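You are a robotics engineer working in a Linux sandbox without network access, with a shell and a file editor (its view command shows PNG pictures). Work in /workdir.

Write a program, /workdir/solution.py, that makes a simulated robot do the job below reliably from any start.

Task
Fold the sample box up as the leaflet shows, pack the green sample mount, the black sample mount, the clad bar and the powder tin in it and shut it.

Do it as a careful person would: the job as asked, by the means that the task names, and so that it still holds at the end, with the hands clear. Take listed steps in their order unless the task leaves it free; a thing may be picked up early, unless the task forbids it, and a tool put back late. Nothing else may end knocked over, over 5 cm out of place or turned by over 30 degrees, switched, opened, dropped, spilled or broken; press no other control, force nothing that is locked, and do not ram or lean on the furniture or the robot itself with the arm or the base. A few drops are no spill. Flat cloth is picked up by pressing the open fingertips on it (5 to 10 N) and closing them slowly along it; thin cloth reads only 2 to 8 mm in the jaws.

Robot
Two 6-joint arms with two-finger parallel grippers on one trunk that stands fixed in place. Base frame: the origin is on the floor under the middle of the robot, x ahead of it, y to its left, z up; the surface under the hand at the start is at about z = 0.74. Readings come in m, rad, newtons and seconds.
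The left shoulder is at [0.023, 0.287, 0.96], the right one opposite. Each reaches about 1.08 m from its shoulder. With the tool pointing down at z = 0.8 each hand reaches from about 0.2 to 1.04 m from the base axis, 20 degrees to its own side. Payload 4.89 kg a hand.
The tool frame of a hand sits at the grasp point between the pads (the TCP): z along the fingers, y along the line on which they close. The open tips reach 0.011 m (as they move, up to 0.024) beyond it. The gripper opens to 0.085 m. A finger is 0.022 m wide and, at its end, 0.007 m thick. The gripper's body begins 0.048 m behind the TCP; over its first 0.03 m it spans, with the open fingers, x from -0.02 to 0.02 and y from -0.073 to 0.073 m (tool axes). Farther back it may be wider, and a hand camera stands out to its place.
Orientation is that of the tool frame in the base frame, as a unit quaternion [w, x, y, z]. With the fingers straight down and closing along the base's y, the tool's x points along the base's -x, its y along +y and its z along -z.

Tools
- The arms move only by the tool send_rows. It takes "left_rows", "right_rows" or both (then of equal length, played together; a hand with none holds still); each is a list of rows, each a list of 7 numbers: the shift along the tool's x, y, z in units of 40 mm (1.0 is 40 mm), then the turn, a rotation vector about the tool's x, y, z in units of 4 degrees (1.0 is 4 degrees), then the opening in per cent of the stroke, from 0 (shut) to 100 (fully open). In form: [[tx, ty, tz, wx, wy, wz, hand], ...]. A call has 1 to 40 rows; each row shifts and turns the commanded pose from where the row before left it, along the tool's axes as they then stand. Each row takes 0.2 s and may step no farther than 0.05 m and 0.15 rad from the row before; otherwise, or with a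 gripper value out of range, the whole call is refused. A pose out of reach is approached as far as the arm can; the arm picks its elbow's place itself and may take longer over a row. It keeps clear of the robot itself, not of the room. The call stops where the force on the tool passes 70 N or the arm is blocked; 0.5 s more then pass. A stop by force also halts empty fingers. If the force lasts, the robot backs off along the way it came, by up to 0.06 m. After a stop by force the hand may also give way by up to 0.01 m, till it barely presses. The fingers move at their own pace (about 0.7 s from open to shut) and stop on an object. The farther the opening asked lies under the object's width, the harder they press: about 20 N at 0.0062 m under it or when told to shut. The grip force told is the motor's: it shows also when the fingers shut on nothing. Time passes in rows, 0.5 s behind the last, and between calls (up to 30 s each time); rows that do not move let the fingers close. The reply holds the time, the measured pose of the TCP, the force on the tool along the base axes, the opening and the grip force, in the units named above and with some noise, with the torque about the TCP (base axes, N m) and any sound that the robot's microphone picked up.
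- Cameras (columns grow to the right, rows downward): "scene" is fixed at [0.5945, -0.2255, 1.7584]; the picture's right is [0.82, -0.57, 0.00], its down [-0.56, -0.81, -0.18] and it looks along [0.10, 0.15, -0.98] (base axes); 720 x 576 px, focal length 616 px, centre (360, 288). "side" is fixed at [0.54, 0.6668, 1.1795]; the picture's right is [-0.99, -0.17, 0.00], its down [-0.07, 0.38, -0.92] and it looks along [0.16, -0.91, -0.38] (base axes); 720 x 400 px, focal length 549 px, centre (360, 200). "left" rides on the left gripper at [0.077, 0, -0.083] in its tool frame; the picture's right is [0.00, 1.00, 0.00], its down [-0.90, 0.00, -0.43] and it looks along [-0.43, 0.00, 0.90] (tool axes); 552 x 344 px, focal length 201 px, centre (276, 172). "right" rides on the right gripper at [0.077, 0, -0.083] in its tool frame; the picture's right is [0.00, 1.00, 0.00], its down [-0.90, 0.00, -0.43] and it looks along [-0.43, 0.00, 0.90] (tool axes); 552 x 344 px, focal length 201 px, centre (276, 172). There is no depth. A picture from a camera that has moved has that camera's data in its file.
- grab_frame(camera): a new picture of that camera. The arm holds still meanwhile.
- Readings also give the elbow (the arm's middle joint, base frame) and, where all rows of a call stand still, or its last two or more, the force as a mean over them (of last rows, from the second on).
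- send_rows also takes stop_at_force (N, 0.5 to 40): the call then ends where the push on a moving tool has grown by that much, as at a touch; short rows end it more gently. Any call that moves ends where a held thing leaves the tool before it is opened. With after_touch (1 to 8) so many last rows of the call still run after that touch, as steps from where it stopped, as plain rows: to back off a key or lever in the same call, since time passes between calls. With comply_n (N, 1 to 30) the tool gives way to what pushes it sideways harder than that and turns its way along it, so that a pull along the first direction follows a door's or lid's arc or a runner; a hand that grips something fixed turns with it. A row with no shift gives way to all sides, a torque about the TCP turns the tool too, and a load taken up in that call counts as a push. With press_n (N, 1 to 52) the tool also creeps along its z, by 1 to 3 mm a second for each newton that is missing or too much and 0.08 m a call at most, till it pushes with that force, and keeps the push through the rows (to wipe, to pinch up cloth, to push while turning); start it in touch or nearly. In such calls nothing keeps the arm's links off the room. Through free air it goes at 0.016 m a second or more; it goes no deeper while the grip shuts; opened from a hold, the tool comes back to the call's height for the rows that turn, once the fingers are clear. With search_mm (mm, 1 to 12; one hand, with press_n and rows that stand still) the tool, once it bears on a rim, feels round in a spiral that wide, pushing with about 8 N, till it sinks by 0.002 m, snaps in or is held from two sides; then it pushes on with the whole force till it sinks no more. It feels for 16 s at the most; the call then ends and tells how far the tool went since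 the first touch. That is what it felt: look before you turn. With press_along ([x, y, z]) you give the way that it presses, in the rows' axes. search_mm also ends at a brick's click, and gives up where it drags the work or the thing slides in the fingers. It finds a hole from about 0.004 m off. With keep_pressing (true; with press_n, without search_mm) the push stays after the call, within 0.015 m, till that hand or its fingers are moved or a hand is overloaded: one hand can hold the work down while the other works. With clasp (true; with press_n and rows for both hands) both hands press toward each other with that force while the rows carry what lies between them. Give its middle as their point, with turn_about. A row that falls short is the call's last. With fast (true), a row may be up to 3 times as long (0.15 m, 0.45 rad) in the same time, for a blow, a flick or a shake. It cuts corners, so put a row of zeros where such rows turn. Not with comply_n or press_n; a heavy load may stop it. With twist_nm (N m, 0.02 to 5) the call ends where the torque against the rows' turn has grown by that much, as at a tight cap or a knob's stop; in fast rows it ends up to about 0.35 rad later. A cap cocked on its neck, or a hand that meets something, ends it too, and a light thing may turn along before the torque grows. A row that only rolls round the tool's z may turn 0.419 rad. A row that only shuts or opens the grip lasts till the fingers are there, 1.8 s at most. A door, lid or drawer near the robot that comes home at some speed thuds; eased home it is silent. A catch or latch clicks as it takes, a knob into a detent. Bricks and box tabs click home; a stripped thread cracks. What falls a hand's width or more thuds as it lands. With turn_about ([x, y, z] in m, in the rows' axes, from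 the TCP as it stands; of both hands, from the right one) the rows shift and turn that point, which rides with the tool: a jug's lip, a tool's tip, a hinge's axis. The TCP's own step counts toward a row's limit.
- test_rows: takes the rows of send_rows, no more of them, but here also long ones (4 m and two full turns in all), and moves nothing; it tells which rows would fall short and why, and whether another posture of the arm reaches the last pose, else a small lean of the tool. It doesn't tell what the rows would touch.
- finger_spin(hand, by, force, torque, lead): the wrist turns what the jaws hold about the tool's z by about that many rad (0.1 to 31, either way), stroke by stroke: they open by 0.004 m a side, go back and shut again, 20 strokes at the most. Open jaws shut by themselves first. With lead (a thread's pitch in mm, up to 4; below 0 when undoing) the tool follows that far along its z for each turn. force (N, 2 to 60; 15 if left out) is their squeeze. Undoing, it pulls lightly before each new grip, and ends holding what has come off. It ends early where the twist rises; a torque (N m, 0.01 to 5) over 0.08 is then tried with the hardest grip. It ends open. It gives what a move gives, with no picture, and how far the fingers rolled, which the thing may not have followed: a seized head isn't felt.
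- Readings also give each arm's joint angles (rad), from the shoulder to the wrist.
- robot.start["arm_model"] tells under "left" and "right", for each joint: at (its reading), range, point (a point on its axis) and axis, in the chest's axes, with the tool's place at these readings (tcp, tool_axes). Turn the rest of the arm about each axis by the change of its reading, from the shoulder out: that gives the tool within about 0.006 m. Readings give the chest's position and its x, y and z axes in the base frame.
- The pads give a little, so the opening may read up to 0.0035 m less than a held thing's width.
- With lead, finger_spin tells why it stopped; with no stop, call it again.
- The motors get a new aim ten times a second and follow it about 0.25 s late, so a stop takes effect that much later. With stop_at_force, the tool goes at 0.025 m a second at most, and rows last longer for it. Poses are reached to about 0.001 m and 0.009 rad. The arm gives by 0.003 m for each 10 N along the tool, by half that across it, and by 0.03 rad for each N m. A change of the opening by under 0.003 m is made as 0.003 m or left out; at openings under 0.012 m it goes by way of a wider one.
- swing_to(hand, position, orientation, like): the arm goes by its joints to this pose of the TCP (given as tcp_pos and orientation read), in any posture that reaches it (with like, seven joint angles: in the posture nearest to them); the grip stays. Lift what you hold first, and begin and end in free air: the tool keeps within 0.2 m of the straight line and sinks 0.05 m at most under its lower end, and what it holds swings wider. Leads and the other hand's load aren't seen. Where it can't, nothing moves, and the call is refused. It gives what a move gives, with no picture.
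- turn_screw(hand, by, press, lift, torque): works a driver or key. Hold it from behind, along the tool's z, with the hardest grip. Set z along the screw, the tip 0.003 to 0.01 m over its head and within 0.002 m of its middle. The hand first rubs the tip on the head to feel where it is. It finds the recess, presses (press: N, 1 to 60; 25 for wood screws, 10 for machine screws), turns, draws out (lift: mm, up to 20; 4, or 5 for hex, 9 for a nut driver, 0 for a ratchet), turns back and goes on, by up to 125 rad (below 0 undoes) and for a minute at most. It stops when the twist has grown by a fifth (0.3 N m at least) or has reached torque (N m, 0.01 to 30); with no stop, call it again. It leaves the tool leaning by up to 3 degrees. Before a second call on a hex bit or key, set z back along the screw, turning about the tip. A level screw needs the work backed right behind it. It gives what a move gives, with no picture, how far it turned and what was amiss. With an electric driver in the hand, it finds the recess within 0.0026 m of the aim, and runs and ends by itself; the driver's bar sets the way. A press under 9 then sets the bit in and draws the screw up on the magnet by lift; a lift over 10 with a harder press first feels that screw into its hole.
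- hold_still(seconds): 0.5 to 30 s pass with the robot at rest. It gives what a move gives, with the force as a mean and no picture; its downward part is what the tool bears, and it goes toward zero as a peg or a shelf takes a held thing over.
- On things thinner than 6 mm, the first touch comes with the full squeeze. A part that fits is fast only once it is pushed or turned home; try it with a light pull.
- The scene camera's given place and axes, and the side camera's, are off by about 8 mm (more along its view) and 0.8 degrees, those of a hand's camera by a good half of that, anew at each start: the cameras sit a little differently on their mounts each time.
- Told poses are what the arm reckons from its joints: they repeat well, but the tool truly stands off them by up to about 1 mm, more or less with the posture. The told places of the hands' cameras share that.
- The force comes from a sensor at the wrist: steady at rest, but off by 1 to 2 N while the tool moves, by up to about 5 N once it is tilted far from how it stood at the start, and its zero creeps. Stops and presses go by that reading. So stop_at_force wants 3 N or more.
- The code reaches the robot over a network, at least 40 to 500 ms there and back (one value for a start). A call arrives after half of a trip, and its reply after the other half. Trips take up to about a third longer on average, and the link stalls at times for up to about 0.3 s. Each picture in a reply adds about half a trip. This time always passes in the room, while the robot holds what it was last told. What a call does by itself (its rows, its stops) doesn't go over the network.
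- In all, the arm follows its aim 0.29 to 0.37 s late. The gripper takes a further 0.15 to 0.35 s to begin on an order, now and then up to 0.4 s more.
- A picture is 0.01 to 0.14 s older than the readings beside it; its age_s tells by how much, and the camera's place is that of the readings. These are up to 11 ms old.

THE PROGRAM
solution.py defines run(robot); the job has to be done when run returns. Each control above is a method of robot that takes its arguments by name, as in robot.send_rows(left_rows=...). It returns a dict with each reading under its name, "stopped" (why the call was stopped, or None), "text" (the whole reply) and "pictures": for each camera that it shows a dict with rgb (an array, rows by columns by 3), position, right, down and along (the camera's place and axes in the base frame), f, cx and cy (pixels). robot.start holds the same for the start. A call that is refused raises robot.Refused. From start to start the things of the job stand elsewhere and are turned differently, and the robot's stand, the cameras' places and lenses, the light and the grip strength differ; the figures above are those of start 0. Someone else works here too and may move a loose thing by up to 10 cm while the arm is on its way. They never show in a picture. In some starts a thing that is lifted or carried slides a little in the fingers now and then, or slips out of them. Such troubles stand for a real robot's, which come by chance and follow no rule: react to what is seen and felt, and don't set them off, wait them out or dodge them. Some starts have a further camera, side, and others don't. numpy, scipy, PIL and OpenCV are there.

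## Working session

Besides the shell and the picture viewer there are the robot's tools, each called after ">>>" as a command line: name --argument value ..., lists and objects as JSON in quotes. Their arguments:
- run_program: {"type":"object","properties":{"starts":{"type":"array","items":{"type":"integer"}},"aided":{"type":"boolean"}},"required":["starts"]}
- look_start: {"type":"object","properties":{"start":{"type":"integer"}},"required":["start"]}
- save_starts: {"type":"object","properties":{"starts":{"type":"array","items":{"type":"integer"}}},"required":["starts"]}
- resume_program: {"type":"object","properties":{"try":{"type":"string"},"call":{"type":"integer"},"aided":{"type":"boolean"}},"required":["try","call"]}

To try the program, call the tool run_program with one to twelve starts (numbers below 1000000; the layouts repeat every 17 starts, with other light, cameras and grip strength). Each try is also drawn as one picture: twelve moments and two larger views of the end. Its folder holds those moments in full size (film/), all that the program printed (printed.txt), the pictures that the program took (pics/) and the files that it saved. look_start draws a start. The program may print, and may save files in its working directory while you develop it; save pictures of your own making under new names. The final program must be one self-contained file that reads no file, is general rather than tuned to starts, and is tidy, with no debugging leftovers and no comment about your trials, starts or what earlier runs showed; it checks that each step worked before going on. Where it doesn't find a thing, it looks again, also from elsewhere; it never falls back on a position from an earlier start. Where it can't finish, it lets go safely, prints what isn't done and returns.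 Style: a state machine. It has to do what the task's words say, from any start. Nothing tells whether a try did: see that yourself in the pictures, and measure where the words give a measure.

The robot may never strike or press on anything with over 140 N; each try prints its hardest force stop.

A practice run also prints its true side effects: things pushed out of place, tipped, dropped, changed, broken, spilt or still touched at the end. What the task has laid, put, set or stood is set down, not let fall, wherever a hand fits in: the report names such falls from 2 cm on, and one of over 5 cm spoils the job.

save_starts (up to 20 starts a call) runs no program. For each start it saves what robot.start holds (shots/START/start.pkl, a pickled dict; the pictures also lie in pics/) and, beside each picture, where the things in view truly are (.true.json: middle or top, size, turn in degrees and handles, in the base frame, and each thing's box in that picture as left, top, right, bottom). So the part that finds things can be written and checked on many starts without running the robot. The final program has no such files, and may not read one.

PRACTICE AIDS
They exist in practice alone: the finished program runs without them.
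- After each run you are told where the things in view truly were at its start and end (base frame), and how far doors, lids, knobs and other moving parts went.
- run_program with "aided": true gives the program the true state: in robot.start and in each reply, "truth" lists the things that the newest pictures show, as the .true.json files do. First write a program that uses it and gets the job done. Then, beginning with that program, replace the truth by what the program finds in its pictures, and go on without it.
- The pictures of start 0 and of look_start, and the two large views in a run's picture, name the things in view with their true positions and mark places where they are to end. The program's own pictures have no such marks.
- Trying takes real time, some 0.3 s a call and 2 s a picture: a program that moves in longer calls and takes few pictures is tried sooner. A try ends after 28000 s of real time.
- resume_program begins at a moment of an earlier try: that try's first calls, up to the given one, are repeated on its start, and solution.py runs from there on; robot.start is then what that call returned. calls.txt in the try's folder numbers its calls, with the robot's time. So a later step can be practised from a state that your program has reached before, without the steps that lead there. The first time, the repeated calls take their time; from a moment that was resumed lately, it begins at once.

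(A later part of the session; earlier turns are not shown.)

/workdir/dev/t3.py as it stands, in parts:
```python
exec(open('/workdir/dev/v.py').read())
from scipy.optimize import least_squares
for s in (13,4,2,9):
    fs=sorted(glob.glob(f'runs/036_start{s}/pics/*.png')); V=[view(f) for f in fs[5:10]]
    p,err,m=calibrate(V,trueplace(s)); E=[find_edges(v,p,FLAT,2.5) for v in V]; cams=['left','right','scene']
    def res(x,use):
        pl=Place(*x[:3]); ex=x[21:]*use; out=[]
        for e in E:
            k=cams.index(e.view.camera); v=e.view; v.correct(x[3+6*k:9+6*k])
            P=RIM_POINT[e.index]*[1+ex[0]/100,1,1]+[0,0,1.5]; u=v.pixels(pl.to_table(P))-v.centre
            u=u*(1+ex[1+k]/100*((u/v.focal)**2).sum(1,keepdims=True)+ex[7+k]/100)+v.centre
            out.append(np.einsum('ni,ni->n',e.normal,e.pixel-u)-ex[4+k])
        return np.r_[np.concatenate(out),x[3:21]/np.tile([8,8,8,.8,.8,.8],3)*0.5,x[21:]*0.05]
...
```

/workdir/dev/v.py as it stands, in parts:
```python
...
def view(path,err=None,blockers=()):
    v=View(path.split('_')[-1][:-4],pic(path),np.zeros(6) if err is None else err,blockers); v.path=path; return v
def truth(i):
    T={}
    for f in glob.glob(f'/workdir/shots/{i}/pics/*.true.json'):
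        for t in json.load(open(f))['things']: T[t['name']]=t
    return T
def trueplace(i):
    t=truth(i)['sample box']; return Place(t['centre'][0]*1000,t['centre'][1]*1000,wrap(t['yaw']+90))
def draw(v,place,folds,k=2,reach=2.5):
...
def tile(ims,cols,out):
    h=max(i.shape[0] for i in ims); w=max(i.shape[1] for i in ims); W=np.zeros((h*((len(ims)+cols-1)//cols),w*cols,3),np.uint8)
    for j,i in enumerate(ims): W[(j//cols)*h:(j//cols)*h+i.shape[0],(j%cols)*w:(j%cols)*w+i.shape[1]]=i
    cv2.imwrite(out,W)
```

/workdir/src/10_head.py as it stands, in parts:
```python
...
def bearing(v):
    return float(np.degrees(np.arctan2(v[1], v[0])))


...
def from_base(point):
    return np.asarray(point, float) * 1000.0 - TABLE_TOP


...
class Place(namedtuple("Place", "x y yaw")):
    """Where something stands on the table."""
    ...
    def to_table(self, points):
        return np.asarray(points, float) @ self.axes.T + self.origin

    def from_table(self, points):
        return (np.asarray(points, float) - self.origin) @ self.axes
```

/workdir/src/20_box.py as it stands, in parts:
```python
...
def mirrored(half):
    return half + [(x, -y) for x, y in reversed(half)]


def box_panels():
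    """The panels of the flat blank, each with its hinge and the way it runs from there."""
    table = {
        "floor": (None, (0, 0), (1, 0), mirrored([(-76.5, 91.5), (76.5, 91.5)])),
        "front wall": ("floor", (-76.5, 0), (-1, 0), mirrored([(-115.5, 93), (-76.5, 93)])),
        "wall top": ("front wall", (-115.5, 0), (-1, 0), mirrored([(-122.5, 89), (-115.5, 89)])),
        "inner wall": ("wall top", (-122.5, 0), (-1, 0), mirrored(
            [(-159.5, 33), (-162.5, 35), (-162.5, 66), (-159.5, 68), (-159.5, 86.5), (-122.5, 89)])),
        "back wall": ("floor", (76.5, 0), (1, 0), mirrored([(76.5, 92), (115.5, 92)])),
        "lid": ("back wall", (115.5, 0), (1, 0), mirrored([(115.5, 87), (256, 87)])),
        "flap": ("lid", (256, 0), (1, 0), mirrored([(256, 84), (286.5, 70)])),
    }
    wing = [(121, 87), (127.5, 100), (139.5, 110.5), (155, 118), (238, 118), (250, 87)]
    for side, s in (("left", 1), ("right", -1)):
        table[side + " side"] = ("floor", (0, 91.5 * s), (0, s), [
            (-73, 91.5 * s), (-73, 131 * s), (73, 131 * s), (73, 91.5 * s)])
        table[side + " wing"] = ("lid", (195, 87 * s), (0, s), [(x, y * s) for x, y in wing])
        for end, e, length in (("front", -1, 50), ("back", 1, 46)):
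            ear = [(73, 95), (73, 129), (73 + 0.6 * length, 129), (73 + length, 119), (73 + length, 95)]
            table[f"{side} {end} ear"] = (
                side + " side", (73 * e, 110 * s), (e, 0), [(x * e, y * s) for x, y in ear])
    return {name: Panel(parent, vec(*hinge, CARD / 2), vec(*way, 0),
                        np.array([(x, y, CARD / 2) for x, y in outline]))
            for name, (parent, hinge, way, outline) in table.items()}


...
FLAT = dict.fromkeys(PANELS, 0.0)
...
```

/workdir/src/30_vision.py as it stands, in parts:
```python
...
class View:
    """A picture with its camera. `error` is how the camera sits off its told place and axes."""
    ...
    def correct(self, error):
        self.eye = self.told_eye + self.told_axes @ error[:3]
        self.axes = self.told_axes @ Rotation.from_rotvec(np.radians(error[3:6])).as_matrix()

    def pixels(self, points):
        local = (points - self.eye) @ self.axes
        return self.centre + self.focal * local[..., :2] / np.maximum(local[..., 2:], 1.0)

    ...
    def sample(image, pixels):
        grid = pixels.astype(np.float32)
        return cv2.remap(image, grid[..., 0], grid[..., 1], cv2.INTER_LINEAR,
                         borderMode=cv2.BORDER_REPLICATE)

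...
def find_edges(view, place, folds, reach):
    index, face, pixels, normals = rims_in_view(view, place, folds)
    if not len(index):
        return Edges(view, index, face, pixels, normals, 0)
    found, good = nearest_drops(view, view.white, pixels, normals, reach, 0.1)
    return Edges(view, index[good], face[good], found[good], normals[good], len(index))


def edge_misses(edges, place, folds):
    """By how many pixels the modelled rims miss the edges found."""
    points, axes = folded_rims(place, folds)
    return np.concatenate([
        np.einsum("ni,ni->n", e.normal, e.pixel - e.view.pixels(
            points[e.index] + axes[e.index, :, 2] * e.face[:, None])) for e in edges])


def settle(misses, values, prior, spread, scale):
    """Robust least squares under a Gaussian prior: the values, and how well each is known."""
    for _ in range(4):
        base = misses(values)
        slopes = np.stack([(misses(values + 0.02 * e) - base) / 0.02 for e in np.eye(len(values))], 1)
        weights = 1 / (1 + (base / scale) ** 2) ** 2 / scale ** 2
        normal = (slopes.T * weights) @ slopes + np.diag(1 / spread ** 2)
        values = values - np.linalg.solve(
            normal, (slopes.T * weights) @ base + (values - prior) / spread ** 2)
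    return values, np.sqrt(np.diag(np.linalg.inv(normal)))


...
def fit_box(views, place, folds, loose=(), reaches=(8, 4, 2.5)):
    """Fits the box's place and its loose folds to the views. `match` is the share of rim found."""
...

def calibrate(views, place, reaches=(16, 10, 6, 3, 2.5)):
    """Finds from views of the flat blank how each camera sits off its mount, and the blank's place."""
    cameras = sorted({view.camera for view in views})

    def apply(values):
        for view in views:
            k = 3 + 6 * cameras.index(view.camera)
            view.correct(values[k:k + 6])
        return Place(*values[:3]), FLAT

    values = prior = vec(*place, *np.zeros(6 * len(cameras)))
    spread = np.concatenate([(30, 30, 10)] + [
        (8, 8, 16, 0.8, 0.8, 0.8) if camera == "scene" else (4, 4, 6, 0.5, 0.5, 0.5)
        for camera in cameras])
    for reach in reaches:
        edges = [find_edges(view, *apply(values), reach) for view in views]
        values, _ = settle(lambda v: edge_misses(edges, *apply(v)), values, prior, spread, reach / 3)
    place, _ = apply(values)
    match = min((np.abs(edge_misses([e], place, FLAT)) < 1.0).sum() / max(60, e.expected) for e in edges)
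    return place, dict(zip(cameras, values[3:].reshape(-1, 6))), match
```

```bash
cd /workdir; cat > dev/t4.py <<'E'
exec(open('/workdir/dev/v.py').read())
import collections
D=collections.defaultdict(list)
for i in range(17):
    T=truth(i); p=trueplace(i)
    ax=[np.array(t['axis']) for n,t in T.items() if 'axis' in t and 'sample box' in n]
    yaw=p.yaw+np.mean([(bearing(a)-p.yaw+45)%90-45 for a in ax]+[0]*2); p=Place(p.x,p.y,yaw)
    for n,t in T.items():
        if 'pivot' in t and 'sample box' in n:
            f=lambda q:(lambda v:[v[0],abs(v[1])])(p.from_table(np.array(q)*1000))
            D[n[11:].replace('left ','').replace('right ','')].append(f(t['pivot'])+f(t['centre'])+f(t.get('handles',[t['centre']])[0]))
for k,v in D.items(): print(k,len(v),np.mean(v,0))
from scipy.optimize import least_squares
Es=[]
key=lambda i:(str(RIM_PANEL[i]).replace('left ','').replace('right ',''),round(float(RIM_OUT[i][0]),2)+0,round(float(RIM_OUT[i][1]*np.sign(RIM_POINT[i][1])),2)+0)
K=sorted({key(i) for i in range(len(RIM_POINT))}); KI=np.array([K.index(key(i)) for i in range(len(RIM_POINT))])
for s in (13,4,2,9):
    fs=sorted(glob.glob(f'runs/036_start{s}/pics/*.png')); V=[view(f) for f in fs[5:10]]
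    p,err,m=calibrate(V,trueplace(s)); Es+=[(find_edges(v,p,FLAT,2.5),p,err[v.camera]) for v in V]
def res(x):
    o=x[:len(K)]; k1=x[len(K)]; out=[]
    for j,(e,p,er) in enumerate(Es):
        v=e.view; d=x[len(K)+2+6*j:][:6]; v.correct(er+d)
        P=RIM_POINT[e.index]+RIM_OUT[e.index]*o[KI[e.index],None]+[0,0,1.5]; u=v.pixels(p.to_table(P))-v.centre
        u=u*(1+k1/100*((u/v.focal)**2).sum(1,keepdims=True))+v.centre
        out+=[np.einsum('ni,ni->n',e.normal,e.pixel-u)-x[len(K)+1],d*0.05]
    return np.r_[np.concatenate(out),o*0.1,20*o[K.index(('side',0,1))],20*(o[K.index(('floor',1,0))]-o[K.index(('floor',-1,0))]+0.5)]
r=least_squares(res,np.zeros(len(K)+2+6*len(Es)),loss='soft_l1',f_scale=0.3,max_nfev=12)
for k,o in zip(K,r.x):
    if abs(o)>1e-3: print(k,round(o,2))
print(r.x[len(K):len(K)+2],r.cost)
E
python3 dev/t4.py
```

```text
front ear 27 [ -73.39  111.85  -97.51  110.94 -115.77  104.58]
side 30 [ -0.13  91.49  -0.11 111.07  -0.11 111.07]
inner wall 12 [-122.56    0.36 -141.89    0.27 -152.79    0.36]
wall top 12 [-115.75    0.26 -119.25    0.39 -119.25    0.39]
front wall 12 [-76.81   0.44 -96.38   0.34 -96.38   0.34]
back ear 18 [ 73.02 111.75  95.38 110.83 111.37 104.63]
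lid wing 7 [187.42  86.96 189.59 101.44 198.1  109.82]
back wall 2 [76.17  0.21 95.89  0.31 95.89  0.31]
lid 1 [114.95   0.22 187.18   0.29 187.18   0.29]
('back ear', 0.0, -1.0) 0.06
('back ear', 0.0, 1.0) 0.05
('back ear', 0.48, 0.88) 0.29
('back ear', 1.0, 0.0) 1.43
('back wall', 0.0, 1.0) 0.12
('back wall', 1.0, 0.0) 1.18
('flap', 0.42, 0.91) 1.13
('flap', 1.0, 0.0) 3.81
('floor', -1.0, 0.0) 0.19
('floor', 1.0, 0.0) -0.08
('front ear', -1.0, 0.0) 0.57
('front ear', -0.45, 0.89) 0.22
('front ear', 0.0, -1.0) -0.03
('front ear', 0.0, 1.0) 0.07
('front wall', -1.0, 0.0) 0.86
('inner wall', -1.0, 0.0) 0.05
('inner wall', -0.07, 1.0) -0.09
('lid', 0.0, 1.0) 0.99
('lid', 1.0, 0.0) 3.96
('side', -1.0, 0.0) 0.84
('side', 0.0, 1.0) -0.0
('side', 1.0, 0.0) 1.19
('wall top', -1.0, 0.0) -0.89
('wall top', 0.0, 1.0) 0.04
('wing', -0.89, 0.45) -0.13
('wing', -0.66, 0.75) -0.51
('wing', -0.44, 0.9) -0.49
('wing', 0.0, 1.0) 0.37
('wing', 0.93, 0.36) 2.91
[ 0.17 -0.02] 46.746046583152335
```

```bash
cd /workdir; python3 - <<'E'
s=open('src/20_box.py').read()
a=s.index('    table = {'); b=s.index('    return {name: Panel')
s=s[:a]+'''    table = {
        "floor": (None, (0, 0), (1, 0), mirrored([(-77.5, 92.5), (77.5, 92.5)])),
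        "front wall": ("floor", (-76.5, 0), (-1, 0), mirrored([(-116.5, 93), (-75.5, 93)])),
        "wall top": ("front wall", (-115.5, 0), (-1, 0), mirrored([(-123.5, 89), (-114.5, 89)])),
        "inner wall": ("wall top", (-122.5, 0), (-1, 0), mirrored(
            [(-159.5, 33), (-162.5, 35), (-162.5, 66), (-159.5, 68), (-159.5, 86.5), (-121.5, 89)])),
        "back wall": ("floor", (76.5, 0), (1, 0), mirrored([(75.5, 92), (116.5, 92)])),
        "lid": ("back wall", (115.5, 0), (1, 0), mirrored([(114.5, 88), (259.7, 88)])),
        "flap": ("lid", (258.5, 0), (1, 0), mirrored([(257.5, 84.6), (290.3, 69.5)])),
    }
    wing = [(120.5, 86), (127.7, 99.7), (139.8, 110.2), (155.5, 118.3), (241, 118.3), (253.6, 86)]
    for side, s in (("left", 1), ("right", -1)):
        table[side + " side"] = ("floor", (0, 91.5 * s), (0, s), [
            (-74, 90.5 * s), (-74, 131 * s), (74, 131 * s), (74, 90.5 * s)])
        table[side + " wing"] = ("lid", (195, 87 * s), (0, s), [(x, y * s) for x, y in wing])
        for end, e, length in (("front", -1, 50.5), ("back", 1, 47.3)):
            ear = [(72, 95), (72, 129), (73 + 0.6 * length, 129), (73 + length, 119), (73 + length, 95)]
            table[f"{side} {end} ear"] = (
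                side + " side", (73 * e, 110 * s), (e, 0), [(x * e, y * s) for x, y in ear])
'''+s[b:]
open('src/20_box.py','w').write(s)
s=open('src/30_vision.py').read()
a=s.index('def calibrate')
s=s[:a]+'''def calibrate(views, place, reaches=(16, 10, 6, 3, 2.5)):
    """From views of the flat blank: its place, how each camera sits off, and the worst match.

    The blank is first found in each view by itself. The cameras' errors are then what makes
    these findings agree, given that the arms tell their poses a little off, too.
    """
    cameras = sorted({view.camera for view in views})
    spreads = {camera: vec(8, 8, 16, 0.8, 0.8, 0.8) if camera == "scene" else vec(3, 3, 5, 0.5, 0.5, 0.5)
               for camera in cameras}
    seen_from, matches = [], []
    for view in views:
        def misses(error):
            view.correct(error)
            return edge_misses([edges], place, FLAT)

        error = np.zeros(6)
        for reach in reaches:
            view.correct(error)
            edges = find_edges(view, place, FLAT, reach)
            error, _ = settle(misses, error, np.zeros(6), 3 * spreads[view.camera], reach / 3)
        matches.append((np.abs(misses(error)) < 1.0).sum() / max(60, edges.expected))
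        seen_from.append((place.from_table(view.eye), place.axes.T @ view.axes))

    def disagreement(values):
        out = []
        for view, (eye, axes) in zip(views, seen_from):
            view.correct(values[3:].reshape(-1, 6)[cameras.index(view.camera)])
            box = Place(*values[:3])
            tilt = view.axes @ (box.axes @ axes).T
            shift = box.origin - view.eye + tilt @ box.axes @ eye
            out += [shift / 0.6, np.degrees(Rotation.from_matrix(tilt).as_rotvec()) / 0.2]
        return np.concatenate(out)

    prior = vec(*place, *np.zeros(6 * len(cameras)))
    spread = np.concatenate([(30, 30, 10)] + [spreads[camera] for camera in cameras])
    values, _ = settle(disagreement, prior, prior, spread, 1.0, robust=False)
    sound = min(matches) > 0.6 and np.abs(disagreement(values)).max() < 4 \\
        and np.abs((values - prior) / spread).max() < 4.5
    return Place(*values[:3]), dict(zip(cameras, values[3:].reshape(-1, 6))), sound

'''
s=s.replace("def settle(misses, values, prior, spread, scale):","def settle(misses, values, prior, spread, scale, robust=True):").replace("weights = 1 / (1 + (base / scale) ** 2) ** 2 / scale ** 2","weights = 1 / (1 + robust * (base / scale) ** 2) ** 2 / scale ** 2")
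open('src/30_vision.py','w').write(s)
E
cat > dev/t2.py <<'E'
exec(open('/workdir/dev/v.py').read())
for s in (13,4,2,9):
    fs=sorted(glob.glob(f'runs/036_start{s}/pics/*.png')); V=[view(f) for f in fs[5:10]]
    t=time.time(); p,err,m=calibrate(V,trueplace(s))
    T=truth(s); print(s,np.array(p),np.array(trueplace(s)),m,round(time.time()-t,1),[(p.from_table(np.array(t['pivot'])*1000)[:2]).round(1) for n,t in T.items() if n.endswith(('left side','right side','front ear','wing'))]); print('   ',err)
    for v in V: f=fit_box([v],p,FLAT); print('     ',v.camera,np.array(f.place)-p,round(f.match,2),round(f.doubt,2))
ims=[]
for n in ('green sample mount','black sample mount','clad bar','powder tin'):
  row=[]
  for i in range(17):
    T=truth(i); v=view(f'shots/{i}/pics/000_scene.png')
    if n not in T: row.append(np.zeros((110,110,3),np.uint8)); continue
    c=from_base(T[n]['centre']); g=np.arange(55,-55,-1.); P=np.stack(np.broadcast_arrays(c[0]+g[:,None],c[1]+g[None],2*c[2]),-1)
    row.append(View.sample(v.rgb,v.pixels(P)).astype(np.uint8)[:,:,::-1])
  ims+=row
for n in ('green sample mount','black sample mount','clad bar','powder tin'):
  for i in range(17):
    T=truth(i); v=view(f'shots/{i}/pics/000_{"left" if "mount" in n else "right"}.png')
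    if n not in T: ims.append(np.zeros((110,110,3),np.uint8)); continue
    c=from_base(T[n]['centre']); g=np.arange(55,-55,-1.); P=np.stack(np.broadcast_arrays(c[0]+g[:,None],c[1]+g[None],2*c[2]),-1)
    ims.append(View.sample(v.rgb,v.pixels(P)).astype(np.uint8)[:,:,::-1])
tile(ims,17,'pics/m.png')
E
python3 dev/t2.py | sed 's/array//g'
```

```text
13 [ 711.7  -140.36    2.74] [ 713. -140.    3.] True 1.0 [([ -72.1, -111.3]), ([-72.4, 112. ]), ([ 1.7, 91.4]), ([  0.9, -91.8])]
    {'left': ([ 0.37,  4.21, -2.97, -0.15, -0.33, -0.22]), 'right': ([ 2.16, -1.25,  0.63,  0.14,  0.3 , -0.01]), 'scene': ([-1.01, -3.03,  1.63, -0.27,  0.1 ,  0.2 ])}
      right [-0.25 -0.24 -0.02] 1.0 0.09
      right [ 0.28 -0.32 -0.02] 1.0 0.12
      left [-0.16  0.35  0.01] 1.0 0.1
      left [ 0.23  0.21 -0.01] 1.0 0.1
      scene [ 0.03 -0.    0.01] 0.99 0.16
4 [ 664.23 -212.1   178.41] [ 664. -212.  178.] True 1.1 [([ -0.2, -92.1]), ([ -73.7, -112.2]), ([187.9,  86.2]), ([187.7, -86.9]), ([-0.3, 90.9])]
    {'left': ([-0.24,  6.42, -6.33, -0.08,  0.06,  0.32]), 'right': ([-4.48, -3.33,  2.2 ,  0.44, -0.25,  0.02]), 'scene': ([-2.16,  3.34,  5.35, -0.02,  0.38,  0.31])}
      right [-0.73  0.18 -0.  ] 0.99 0.11
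      right [-0.03 -0.37 -0.  ] 0.98 0.18
      left [ 0.14  0.38 -0.04] 1.0 0.12
      left [ 0.23 -0.3   0.02] 0.99 0.17
      scene [0.01 0.   0.03] 1.0 0.1
2 [ 756.67 -213.46  -22.42] [ 758. -214.  -22.] True 1.0 [([-72. , 112.5]), ([ -72.6, -111.7]), ([ 1.4, 91.9]), ([  1.1, -91. ])]
    {'left': ([ 1.87,  1.21, -0.5 , -0.05,  0.66,  0.11]), 'right': ([ 1.45,  2.05, -5.1 ,  0.36,  0.22,  0.24]), 'scene': ([  2.65,  -1.33, -11.44,  -0.54,  -0.35,   0.3 ])}
      right [-0.1  -0.29  0.02] 1.0 0.09
      right [ 0.23 -0.18  0.  ] 1.0 0.12
      left [-0.26  0.26  0.04] 0.99 0.1
      left [ 0.17  0.14 -0.06] 1.0 0.1
      scene [ 0.04 -0.01  0.01] 1.0 0.13
9 [ 662.9  -183.4   -29.78] [ 664. -183.  -30.] True 1.2 [([-73.1, 111.9]), ([ 0.6, 91.8]), ([  0.6, -91.4]), ([188.8, -86.2])]
    {'left': ([ 0.61,  4.24, -3.81,  0.06, -0.11, -0.09]), 'right': ([ 0.38,  1.45,  0.66,  0.31, -0.17,  0.08]), 'scene': ([ 1.85, -8.73, -3.22,  0.77, -0.65, -0.54])}
      right [0.05 0.24 0.01] 0.99 0.09
      right [-0.25  0.16  0.03] 1.0 0.11
      left [ 0.34 -0.13  0.01] 0.99 0.1
      left [-0.24 -0.38 -0.01] 1.0 0.1
      scene [-0.01  0.01 -0.05] 0.98 0.12
```

View /workdir/pics/m.png

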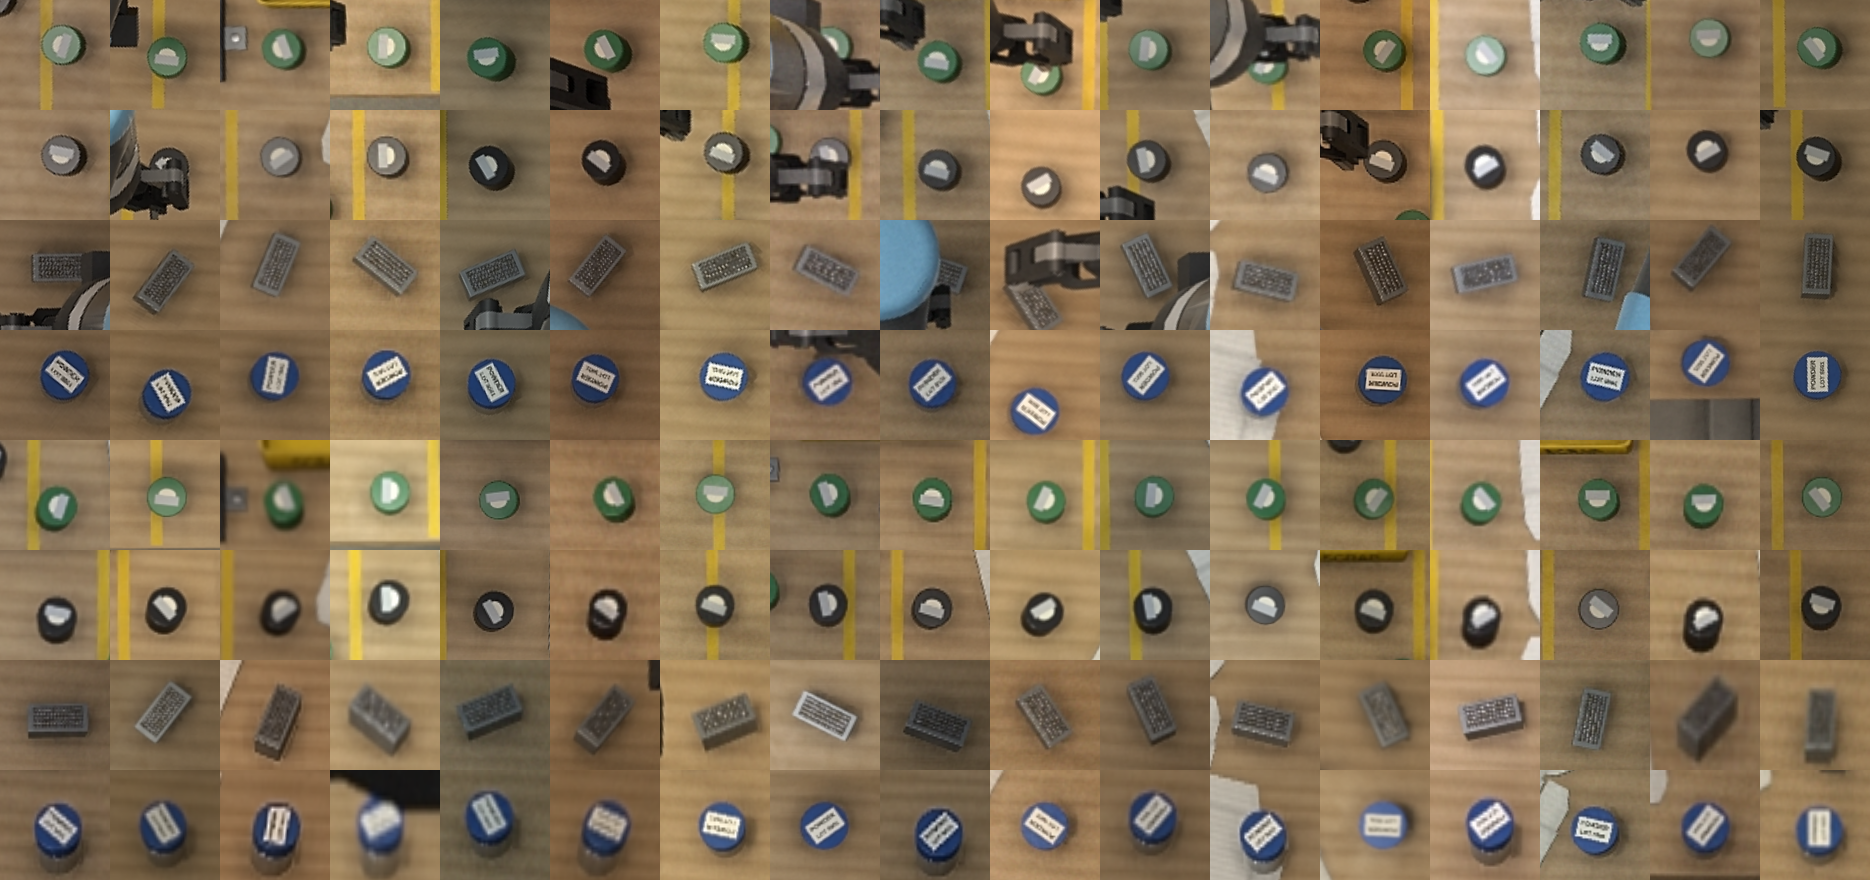

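```bash
cd /workdir; for r in 018 019 020 022; do echo == $r; grep -v '^left\|^right\|^chest' runs/${r}_start8/printed.txt | sed 's/stops so far[^T]*//; s/| l F[^]]*]//; s/  */ /g' | cut -c1-150 | awk -v r=$r '(r!="018" || NR>9)'; done | head -75
```

```text
== 018
#9 | r tip [-182. -0.5 79.7] e [ 0.5 -0.5 -0.3] 0.2 F [-0.2 -0.8 0.7] o 0.0 T 
#10 at | r tip [-175.4 -0.4 -6.3] e [ 0.1 -0.4 -0.3] 0.2 F [ 0.1 -0.8 0.9] o 0.0 T 
#11 touch | r tip [-170.5 -0.2 -6.4] e [-5. -0.2 -0.4] 0.2 F [ 0.1 -0. 0.8] o 0.0 stopped in row 4 (right hand): the force on the tool changed T [ 1. 
edge -0.04556648406460795
#12 pre | r tip [-170.2 -0.4 -6.4] e [-3.6 -0.4 -0.4] 0.4 F [-8.7 -0.8 2.2] o 0.0 T 
#13 arc10 | r tip [-168.8 -0.3 6.6] e [-3.3 -0.2 -1.1] 0.5 F [-9.7 -2.3 0.7] o 0.0 T fw:6 iw:3 wt:4
#14 arc20 | r tip [-164.8 -0.2 20.4] e [-2.8 -0.2 -0.6] 0.7 F [-9.2 -1.1 1.5] o 0.0 T fw:10 iw:9 wt:10
#15 arc30 | r tip [-158.4 -0.3 33.4] e [-2.3 -0.3 -0.1] 0.5 F [-8.7 0.3 2.2] o 0.0 T fw:17 iw:12 wt:13
#16 arc40 | r tip [-149.9 -0.4 44.8] e [-1.8 -0.4 0. ] 0.5 F [-7.6 -0.4 3. ] o 0.0 T fw:25 iw:14 wt:15
#17 arc50 | r tip [-139.9 -0.4 55. ] e [-1.5 -0.4 0.5] 0.4 F [-5.5 -0.5 2.7] o 0.0 T fw:34 iw:13 wt:19
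#18 arc60 | r tip [-127.4 -0.5 61.7] e [-0.4 -0.5 0.3] 0.4 F [-3.9 0.2 3. ] o 0.0 T fw:46 iw:11 wt:17
#19 arc70 | r tip [-114.4 -0.3 65.7] e [ 0.1 -0.3 -0.6] 0.4 F [-2.7 -1.1 1.5] o 0.0 T fw:58 iw:9 wt:16
#20 arc80 | r tip [-101.3 -0.1 67.9] e [-0.1 -0.2 -0.9] 0.4 F [-2.7 -0.6 1.2] o 0.0 T fw:71 iw:6 wt:13
#21 arc90 | r tip [-87.5 -0.4 68.7] e [-0.1 -0.4 -0.3] 0.4 F [-2.5 -0.9 1.5] o 0.0 T fw:83 wt:12
#22 arc100 | r tip [-75.5 -0.4 66.3] e [-1.6 -0.4 -0.5] 0.6 F [-5.8 -1.7 2.6] o 0.0 T fw:91 iw:9 lfe:94 rfe:94 wt:17
#23 roll | r tip [-64.4 -0.4 64.4] e [-1.2 -0.4 -0.6] 0.5 F [-6.3 -0.7 2.6] o 0.0 T fw:92 iw:11 lfe:108 rfe:108 wt:33
#24 roll | r tip [-53.9 -0.1 59.4] e [-0.9 -0.2 0.4] 0.3 F [-3.8 0.5 2.3] o 0.0 T wt:50
#25 roll | r tip [-45.7 -0.4 52.8] e [-0.7 -0.5 -0.2] 0.3 F [-2.6 -0.3 2.8] o 0.0 T [1. 1. 1.] -76 0 wt:63
#26 roll | r tip [-41.8 -0.3 46.2] e [-0.8 -0.3 0.2] 0.3 F [-2.2 0. 4.1] o 0.0 T wt:73
#27 roll | r tip [-39. -0.4 41.2] e [ 0.1 -0.5 1.2] 0.3 F [-2.6 -0.1 5.7] o 0.0 T iw:10 lfe:106 rfe:106 wt:82
#28 roll | r tip [-38.8 -0.4 39.5] e [ 0.3 -0.5 5.5] 0.3 F [-4.3 -1.7 16.4] o 0.0 T iw:13 wt:83
#29 roll | r tip [-39. -0.3 37.2] e [ 0.1 -0.3 9.2] 0.4 F [-5.8 -1.7 25.4] o 0.0 T iw:22 ls:90 rs:90 wt:81
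#30 roll | r tip [-39.6 -0.4 24.9] e [ 1.3 -0.4 2.9] 0.3 F [2.1 0.4 8.8] o 0.0 T fw:91 iw:32 lfe:94 ls:92 rfe:94 rs:92 wt:99
#31 roll | r tip [-40.7 -0.2 19.5] e [ 2.2 -0.2 2.5] 0.4 F [3.5 0.5 6.5] o 0.0 T iw:43
#32 wait 5 232.9 [ 1.0197 -1.6971 49.5 ] [3.177 0.3416 5.9 ] T iw:44 lfe:91 rfe:91
#33 snap ('left',) T 
#34 up | r tip [-110.3 -0.8 83.7] e [ 0.7 -0.8 -1.3] 0.4 F [ 0.8 -0.5 0.9] o 0.0 T fw:53 iw:24 lfe:89 ls:89 rfe:89 rs:89 wt:58
#35 snap ('left',) T 
== 019
#1 to | r tip [-84.4 0.3 44.1] e [0. 0.3 0.1] 0.2 F [-0.1 -0.7 1.2] o 64.0 T [0. 0. 1.] -76 0 fw:53 iw:24 lbe:93 lfe:89 ls:89 rbe:92 rfe:89 rs:89 wt:5
#2 st | r tip [-67.1 0.1 44.2] e [0.4 0. 0.2] 0.1 F [-0.7 -0.8 0.2] o 64.5 T fw:58
#3 st | r tip [-53. -0.2 44.3] e [-0.4 -0.2 0.3] 0.4 F [-2.9 -3.3 0.4] o 62.0 T fw:85
#4 st | r tip [-59.9 0.1 41.1] e [-0.3 -0. 0.2] 0.3 F [-1.8 -0.4 1.9] o 47.3 T fw:84 lfe:90 rfe:90
#5 st | r tip [-58.9 0.3 35.3] e [0.6 0.3 0.3] 0.1 F [-1.6 -1.1 1.8] o 41.5 T fw:88 iw:25 wt:70
#6 st | r tip [-61. 0.1 27.9] e [0. 0.1 0.4] 0.1 F [-0.7 -1.6 2.8] o 35.5 T fw:89 iw:30 wt:86
#7 st | r tip [-62.7 0.3 21.8] e [0.7 0.3 1.8] 0.2 F [0. 0. 5.2] o 30.7 T fw:91 iw:35 ls:90 rs:90 wt:94
#8 st | r tip [-65.4 0.5 17.7] e [1. 0.6 2.7] 0.4 F [-2.2 -1.7 3.3] o 25.5 stopped in row 3 (right hand): the held thing left the tool; T fw:90 iw:44 
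#9 st | r tip [-68.3 0.6 16.4] e [0.7 0.5 4.4] 0.1 F [ 0.6 2.6 12.5] o 20.0 T iw:57
#10 st | r tip [-69.4 0.6 16.1] e [2.1 0.5 5.1] 1.0 F [ 3.7 -0.6 12.8] o 19.2 T fw:88 iw:60 lfe:89 rfe:89 wt:97
#11 st | r tip [-69.6 0.6 16.4] e [3.1 0.5 5.4] 0.9 F [ 6.4 -0.3 13. ] o 19.2 T 
#12 wait 2 263.6 [ 0.4373 -1.1396 49.6 ] [ 5.821 -0.2146 13.2 ] T iw:62 wt:96
#13 snap ('left',) T wt:95
#14 open | r tip [-73.3 -0.6 70. ] e [-0.2 -0.6 -0. ] 0.2 F [-0.3 -0. 1.2] o 29.5 T fw:53 iw:35 ls:89 rs:89 wt:58
#17 snap ('left', 'right', 'scene') T 
== 020
#1 wait 0.5 262.1 [ 0.5585 -1.0668 49.6 ] [ 6.379 -0.4568 13. ] T [0. 0. 1.] -76 0 fw:88 iw:61 lbe:93 lfe:89 ls:90 rbe:92 rfe:89 rs:90 wt:96
#2 rel | r tip [-69.5 0.5 16.3] e [-0.1 0. -0. ] 0.1 F [ 5.8 -0.2 13.1] o 18.7/26 T iw:62
#3 rel | r tip [-69.6 0.6 16.3] e [-0.2 0. -1.5] 0.1 F [ 7.7 -0.2 7.4] o 18.7/26 T wt:95
#4 rel | r tip [-69.8 0.6 16.3] e [-0.4 0.1 -3. ] 0.2 F [8.3 0.1 5. ] o 18.7/26 T iw:63
#5 rel | r tip [-69.9 0.6 16.4] e [-0.5 0.1 -4.4] 0.2 F [9. 0.2 2. ] o 18.7/26 T iw:64 wt:94
#6 rel | r tip [-70. 0.5 16.5] e [-0.6 0. -5.8] 0.2 F [10.5 0.7 0.8] o 18.5/26 T iw:65
#7 rel | r tip [-70.1 0.5 16.5] e [-0.7 0.1 -7.3] 0.2 F [11.3 0.7 -1.9] o 18.5/26 T wt:93
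#8 rel | r tip [-70.3 0.6 16.6] e [-0.8 0.1 -8.7] 0.0 F [ 8.2 2.5 -4.4] o 18.5/26 T iw:67 wt:92
#9 rel | r tip [-72.1 0.6 17.8] e [-2.4 0.1 -9. ] 0.4 F [ 6.3 2.2 -4.3] o 14.7/19 T iw:89 wt:78
#10 rel | r tip [-72.5 0.5 18.1] e [ -2.8 0.1 -10.2] 0.6 F [ 5.2 1.8 -6.3] o 14.0/17 T [-1. 0. 1.] -76 0 fw:89 iw:94 wt:75
#11 rel | r tip [-74.2 0.5 19.6] e [ -4.2 0. -10.2] 1.1 F [ 0.1 1.1 -13.9] o 9.2/20 T [0. 0. 2.] -76 0 bw:1 fw:90 iw:110 lfe:90 rfe:90 wt:70
#12 wait 2 277.3 [-0.5569 -1.4071 50.4 ] [ -2.5951 -0.0744 -13. ] T [-0. -1. 2.] -76 0
clock: 277.3
#13 snap ('left',) T 
#14 rel | r tip [-73.7 -0.2 20. ] e [ -3.9 -0.6 -10.7] 0.9 F [ 0.9 -0.1 1.1] o 34.5/0 T [-0. -1. 1.] -76 0 iw:108
#15 rel | r tip [-71.5 -0.1 84.6] e [-1.7 -0.5 -6.1] 0.9 F [-0.2 -0. 0.9] o 34.5/0 T 
#17 snap ('left', 'right') T 
== 022
#1 to | r tip [-73.7 -0.6 13.1] e [-0.5 -0.5 0.1] 0.5 F [0.4 0. 0.4] o 30.0/0 T [0. 0. 1.] -76 0 bw:1 fw:90 iw:106 lbe:93 ls:90 rbe:92 rs:90 wt:70
#2 snap ('right',) T rfe:90
#3 sq | r tip [-73.6 -0.1 13.3] e [-0.4 -0.2 0.3] 0.5 F [-3.1 1.2 2. ] o 9.5/19 T iw:109 wt:71
#4 rel | r tip [-73.6 -0.1 13.3] e [-0.4 -0.2 1.8] 0.5 F [-3.4 1.2 4.9] o 9.5/18 T 
#5 rel | r tip [-73.6 -0.2 13.3] e [-0.5 -0.3 3.3] 0.4 F [-1.5 1.9 6.7] o 9.5/19 T 
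#6 rel | r tip [-73.5 -0.2 13.3] e [-0.4 -0.4 4.8] 0.5 F [-4.6 -2.3 12.8] o 9.5/19 T 
#7 rel | r tip [-73.5 -0.1 13.2] e [-0.4 -0.2 6.2] 0.4 F [-3.2 -1.3 14.4] o 9.5/18 T wt:72
#8 rel | r tip [-73.4 -0.1 12.8] e [-0.3 -0.3 7.3] 0.4 F [-4.6 1.9 19.1] o 9.5/19 T iw:106 wt:75
#9 rel | r tip [-73.5 -0.2 12.3] e [-0.4 -0.4 8.3] 0.4 F [-4.5 -1.7 21.5] o 9.5/19 heard: click, click T iw:101 wt:80
#10 rel | r tip [-73.5 -0.2 12.3] e [-0.4 -0.4 9.8] 0.4 F [-5.6 -1.6 25.5] o 9.5/19 T 
#11 wait 3 326.1 [ 1.7226 -0.9448 49.1 ] [-5.6745 -1.2648 25.5 ] T 
```

```bash
cd /workdir; sed 's/stops so far[^T]*//; s/  */ /g; s/ o 0.0\/[0-9]*//g' runs/030_start8/printed.txt | cut -c1-150 | grep -v '^ \[' | grep -v '^#[0-9]* [0-9]' | sed -n 5,32p;  echo; sed 's/stops so far[^T]*//; s/  */ /g; s/ o 0.0\/[0-9]*//g' runs/035_start8/printed.txt | cut -c1-210 | grep -v '^ [lr]' | head -40
```

```text
#5 press [150.4 39.6 4.3] [-1.5 0.8 49.2] []
#6 at | l F [-2 1 49] | r tip [ 193.8 -135.1 0.5] e [-1.1 -1. 0.3] 0.3 F [-0.2 0.7 1.2] T [0. 0. 2.] -76 0 llw:1
#7 touch | l F [-2 1 49] | r tip [ 194.7 -127.6 0.8] e [-0.2 -3.5 0.6] 0.5 F [-1.5 -2.5 0.4] stopped in row 4 (right hand): the force on the tool chan
edge -1.3573645338760656
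#8 p1 | l F [-1 2 49] | r tip [ 195.2 -122.1 17.6] e [-0. -5.7 1.7] 1.2 F [ -1.2 -16.7 3.7] T rlw:33
#9 p2 | l F [-1 2 49] | r tip [194.7 -89. 25.2] e [-0.4 -1. 1.3] 0.5 F [-2.3 -4.9 3.8] T rlw:110
#10 wait 7 366.1 [-1.0197 1.6971 49.4 ] [-2.0103 -4.3427 3.3 ] T rbe:91 rlw:111
#11 rest | l F [-1 2 49] | r tip [ 194. -127.2 58.8] e [-1.1 0.6 -0.2] 0.4 F [ 0.1 -0.2 0.4] T rlw:64
#12 | l F [-1 2 50] | r tip [ 194.9 -130.1 13.2] e [-0.3 0.5 -0.5] 0.5 F [-0.5 0.1 1.8] T 
#33 | l F [ 0 1 49] | r tip [ 194.1 -130.5 63.9] e [-1.1 0.1 0.2] 0.6 F [0.3 0.2 0.7] T 
#34 | l F [-1 1 50] | r tip [301.8 -40. 71. ] e [-1.3 0. 1. ] 0.4 F [-0.7 -0.7 1. ] T 
#35 at | l F [-1 1 49] | r tip [302.1 -40.2 0.7] e [-0.5 -0.1 0.5] 0.4 F [-0.2 0.1 1.5] T 
#36 touch | l F [-1 1 50] | r tip [300.5 -38.9 0.8] e [7.9 1.1 0.6] 0.4 F [-0.5 -0.6 0.5] stopped in row 3 (right hand): the force on the tool changed
edge 3.0496531366495674
#37 pre | l F [-3 1 50] | r tip [298.3 -42. 2. ] e [ 4.3 -2. 1.8] 1.1 F [15.4 -2. 1. ] T [-1. 3. 2.] -77 0 lf:3
#38 p1 | l F [-3 0 50] | r tip [293.5 -41.9 17.3] e [ 4.3 -2. 1.7] 0.9 F [10.7 -2.5 1.9] T lf:31
#39 out | l F [-3 0 49] | r tip [303.4 -40.2 0.4] e [-0.2 -0.3 0.1] 0.3 F [-0.3 -0.2 1.6] T lf:10
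#40 p2 | l F [-3 0 50] | r tip [271.8 -40.2 26.2] e [ 0.4 -0.3 1.2] 0.4 F [4.6 0.6 2.5] T iw:99 lf:84
#41 over | l F [-3 0 49] | r tip [239.1 -40.1 7.8] e [ 0.5 -0.2 2.6] 0.4 F [1.2 0.6 4. ] T lf:170
#42 wait 3.5 443.9 [-2.6437 0.1438 49.4 ] [0.7999 0.7281 3.6 ] T 
#43 rel | l F [-2 0 49] | r tip [239.1 -40.2 7.4] e [ 0.5 -0.3 2.5] 0.4 F [1.1 0.7 3.7] T 
#44 wait 3.5 449.4 [-2.4497 0.0955 49.5 ] [ 1.8919 -0.2656 4.6 ] T lf:172
#45 rest | l F [-3 0 49] | r tip [245. -40.7 58.1] e [-0.5 -0.8 -0.4] 0.3 F [-0.4 -0.3 1.3] T lf:103
#46 rel | l tip [149.1 42.3 60.8] e [ -0.9 2.4 -28.3] 1.4 F [ 0.6 -0.2 -1.1] T [-2. 4. 2.] -77 0 wt:80
#47 | l tip [194.5 134.6 79.8] e [-0.5 -0.4 -0.2] 0.2 F [-0.1 -0.3 -0.2] | r tip [149.5 -34.9 79.4] e [-0.6 -0.1 -0.6] 0.6 F [0.3 0.1 0.7] T 
#48 snap ('scene',) T 
#49 | r tip [149.7 -34.6 9.2] e [-0.4 0.4 0.2] 0.2 F [ 0.3 -0.3 1.1] T [0. 0. 2.] -77 0
#50 press [149.9 -34.7 3.8] [-15.4 1.6 50.3] []

#1 | l tip [-81. 44.8 49.2] e [ 0.4 -0.3 1. ] 0.3 F [ 0.1 -0.2 -0.3] | r tip [224.8 -73.4 80. ] e [ 0. -0.4 0.3] 0.4 F [-0.3 0.3 1.7] o 42.5/0 T [0. 0. 1.] -78 0 fw:89 iw:94 lbe:93 lf:103 ls:90 rbe:91 rlw:64 rs
#2 press [-80.8 44.7 39.6] [-1.2 3.7 12.5] []
#3 (50, 0, 141) | l F [-1 3 12] | r tip [197.9 -73.1 107. ] e [ 0. -0.1 0.2] 0.3 F [ 0.6 -0.3 1.3] o 42.5/0 T 
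#4 (65, 0, 141) | l F [-1 3 13] | r tip [157.1 -73.1 132.6] e [ 0.4 -0. 0.5] 0.2 F [0.7 0.4 1. ] o 42.5/0 T l:2
#5 (80, 0, 130) | l F [-1 4 12] | r tip [112.9 -84.8 154. ] e [ 0.2 -0.8 1. ] 0.3 F [0.9 1.2 1.4] o 42.8/0 T l:4
#6 (90, 5, 125) | l F [-1 3 13] | r tip [ 70.1 -84.1 151. ] e [ 0.3 -0.1 1.2] 0.4 F [0.5 1. 2.3] o 42.8/0 T l:6 llw:64
#7 (90, 20, 120) | l F [-1 3 12] | r tip [ 37.1 -83.8 139.6] e [0.2 0.2 1.3] 0.4 F [1.4 0.5 2.8] o 42.8/1 T l:18 rbe:92
#8 (90, 35, 115) | l F [-1 3 12] | r tip [ 11.8 -83.7 121. ] e [0. 0.2 0.9] 0.4 F [2.1 0.7 2. ] o 42.8/0 T l:33
#9 (90, 47, 112) | l F [-1 3 12] | r tip [-11.6 -83.5 111.4] e [0.3 0.5 1.3] 0.4 F [2.2 0.7 2.1] o 42.8/0 T l:45
#10 wait 5 629.7 [-1.2136 2.4139 12.2 ] [1.8953 0.7126 2.1 ] T 
#11 rel | l tip [-90.7 55.3 59. ] e [ 0.4 0.8 -5.5] 0.7 F [ 0.3 -0.6 -1. ] T 
#12 | l tip [-20.8 124.4 101.1] e [-0.2 -0.5 0.9] 0.2 F [ 0.1 -0.7 -0.8] T lbe:93
#14 snap ('scene', 'side') T 
#15 | l tip [-21.1 112.4 99.9] e [-0.4 -0.6 -0.3] 0.3 F [ 0.5 -0.7 -0.2] T 
#16 | l tip [-20.9 93.8 100.1] e [-0.2 0.7 0. ] 0.5 F [ 0.8 3.6 -0.5] | r tip [-11.4 -64.9 111.5] e [ 0.6 -0.8 1.4] 0.4 F [ 1. -4.7 2.9] o 43.5/2 T [-0. -1. 1.] -78 0 llw:100 ls:92 rlw:101
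#18 snap ('scene', 'side') T 
#19 | l tip [-25.6 93.8 91.9] e [0.1 0.7 0.4] 0.4 F [0.9 2.5 0.7] | r tip [-17.1 -64.3 104. ] e [ 0.5 -0.3 2. ] 0.2 F [ 0.8 -3.3 2.6] o 44.0/2 T l:50 llw:101 rlw:102
#20 | l tip [-30.9 93.3 80.7] e [-0.4 0.2 0.2] 0.4 F [0.7 3.4 0.2] | r tip [-23.7 -64.6 93.5] e [-0.1 -0.6 1.6] 0.2 F [ 1. -3.4 1.9] o 44.0/2 T [-1. -1. 1.] -78 0 l:56 llw:102
#21 | l tip [-34.9 93.5 67.4] e [-0.1 0.4 0.1] 0.3 F [ 1.6 3.9 -0.6] | r tip [-29.1 -64.3 81. ] e [-0. -0.3 1.7] 0.3 F [ 0.8 -4.7 3. ] o 44.0/3 T fw:89 l:63
#22 | l tip [-37.9 94.1 54. ] e [-0.5 1. 0.4] 0.3 F [ 0.2 2.5 -0.3] | r tip [-32.9 -64.5 67.9] e [ 0.1 -0.5 1.8] 0.2 F [ 0.3 -3.7 2.7] o 44.0/2 T [-0. -1. 1.] -78 0 l:70 llw:100 rlw:101
#23 | l tip [-37.7 120.5 53.3] e [-0.2 0.5 -0.3] 0.2 F [ 0.7 -1. -0.9] | r tip [-29.6 -66.8 77.8] e [-0.1 0.1 1.2] 0.3 F [ 0.6 -0. 0.2] o 42.5/0 T [-1. 2. 1.] -78 0 l:71 llw:90 rlw:87
#24 | l tip [-20.2 130.2 150.4] e [-0.3 0.1 0.4] 0.4 F [ 0.7 -0.5 -1.4] | r tip [-29.6 -44.7 77.6] e [-0.1 0.3 1. ] 0.1 F [ 0.3 -0.1 0.4] T bw:91
#25 77 | r tip [-32.2 -44.3 69.4] e [0.2 0.4 2.2] 0.6 F [ 1.4 -0.5 2.2] T l:75
#26 82 | r tip [-34.1 -44.6 59.8] e [0.2 0.4 2.2] 0.2 F [-0.3 -0.4 3.9] T l:80 llw:89
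#27 87 | r tip [-35.3 -44.5 49.7] e [0. 0.5 1.9] 0.3 F [-0. -1. 3.5] T l:85 llw:88
#28 90 | r tip [-35.8 -44.4 44.2] e [-0.2 0.5 2.2] 0.5 F [0.5 0.5 3.4] T l:88
#29 92 | r tip [-39.6 -44.8 39.6] e [0.4 0.1 1.5] 0.4 F [ 0.9 -0.7 3.4] T l:90
#31 snap ('scene', 'side') T rs:89
#32 wait 7 666.6 [ 0.501 -0.5186 -1.2 ] [ 0.3181 -0.8882 2.1 ] T 
#33 rel | r tip [-39.7 -44.5 49.5] e [0.3 0.4 1.4] 0.4 F [ 0. -0.9 0.8] T 
#34 rel | r tip [-39.8 -44.9 179.6] e [0.2 0. 1.5] 0.4 F [-0.4 -0.3 0.9] T lbe:93 ls:91
#36 snap ('scene', 'side') T 
#37 wait 20 692.3 [ 0.501 -0.5186 -1.1 ] [-0.3357 -0.1315 0.8 ] T 
#39 snap ('scene', 'side') T 
```

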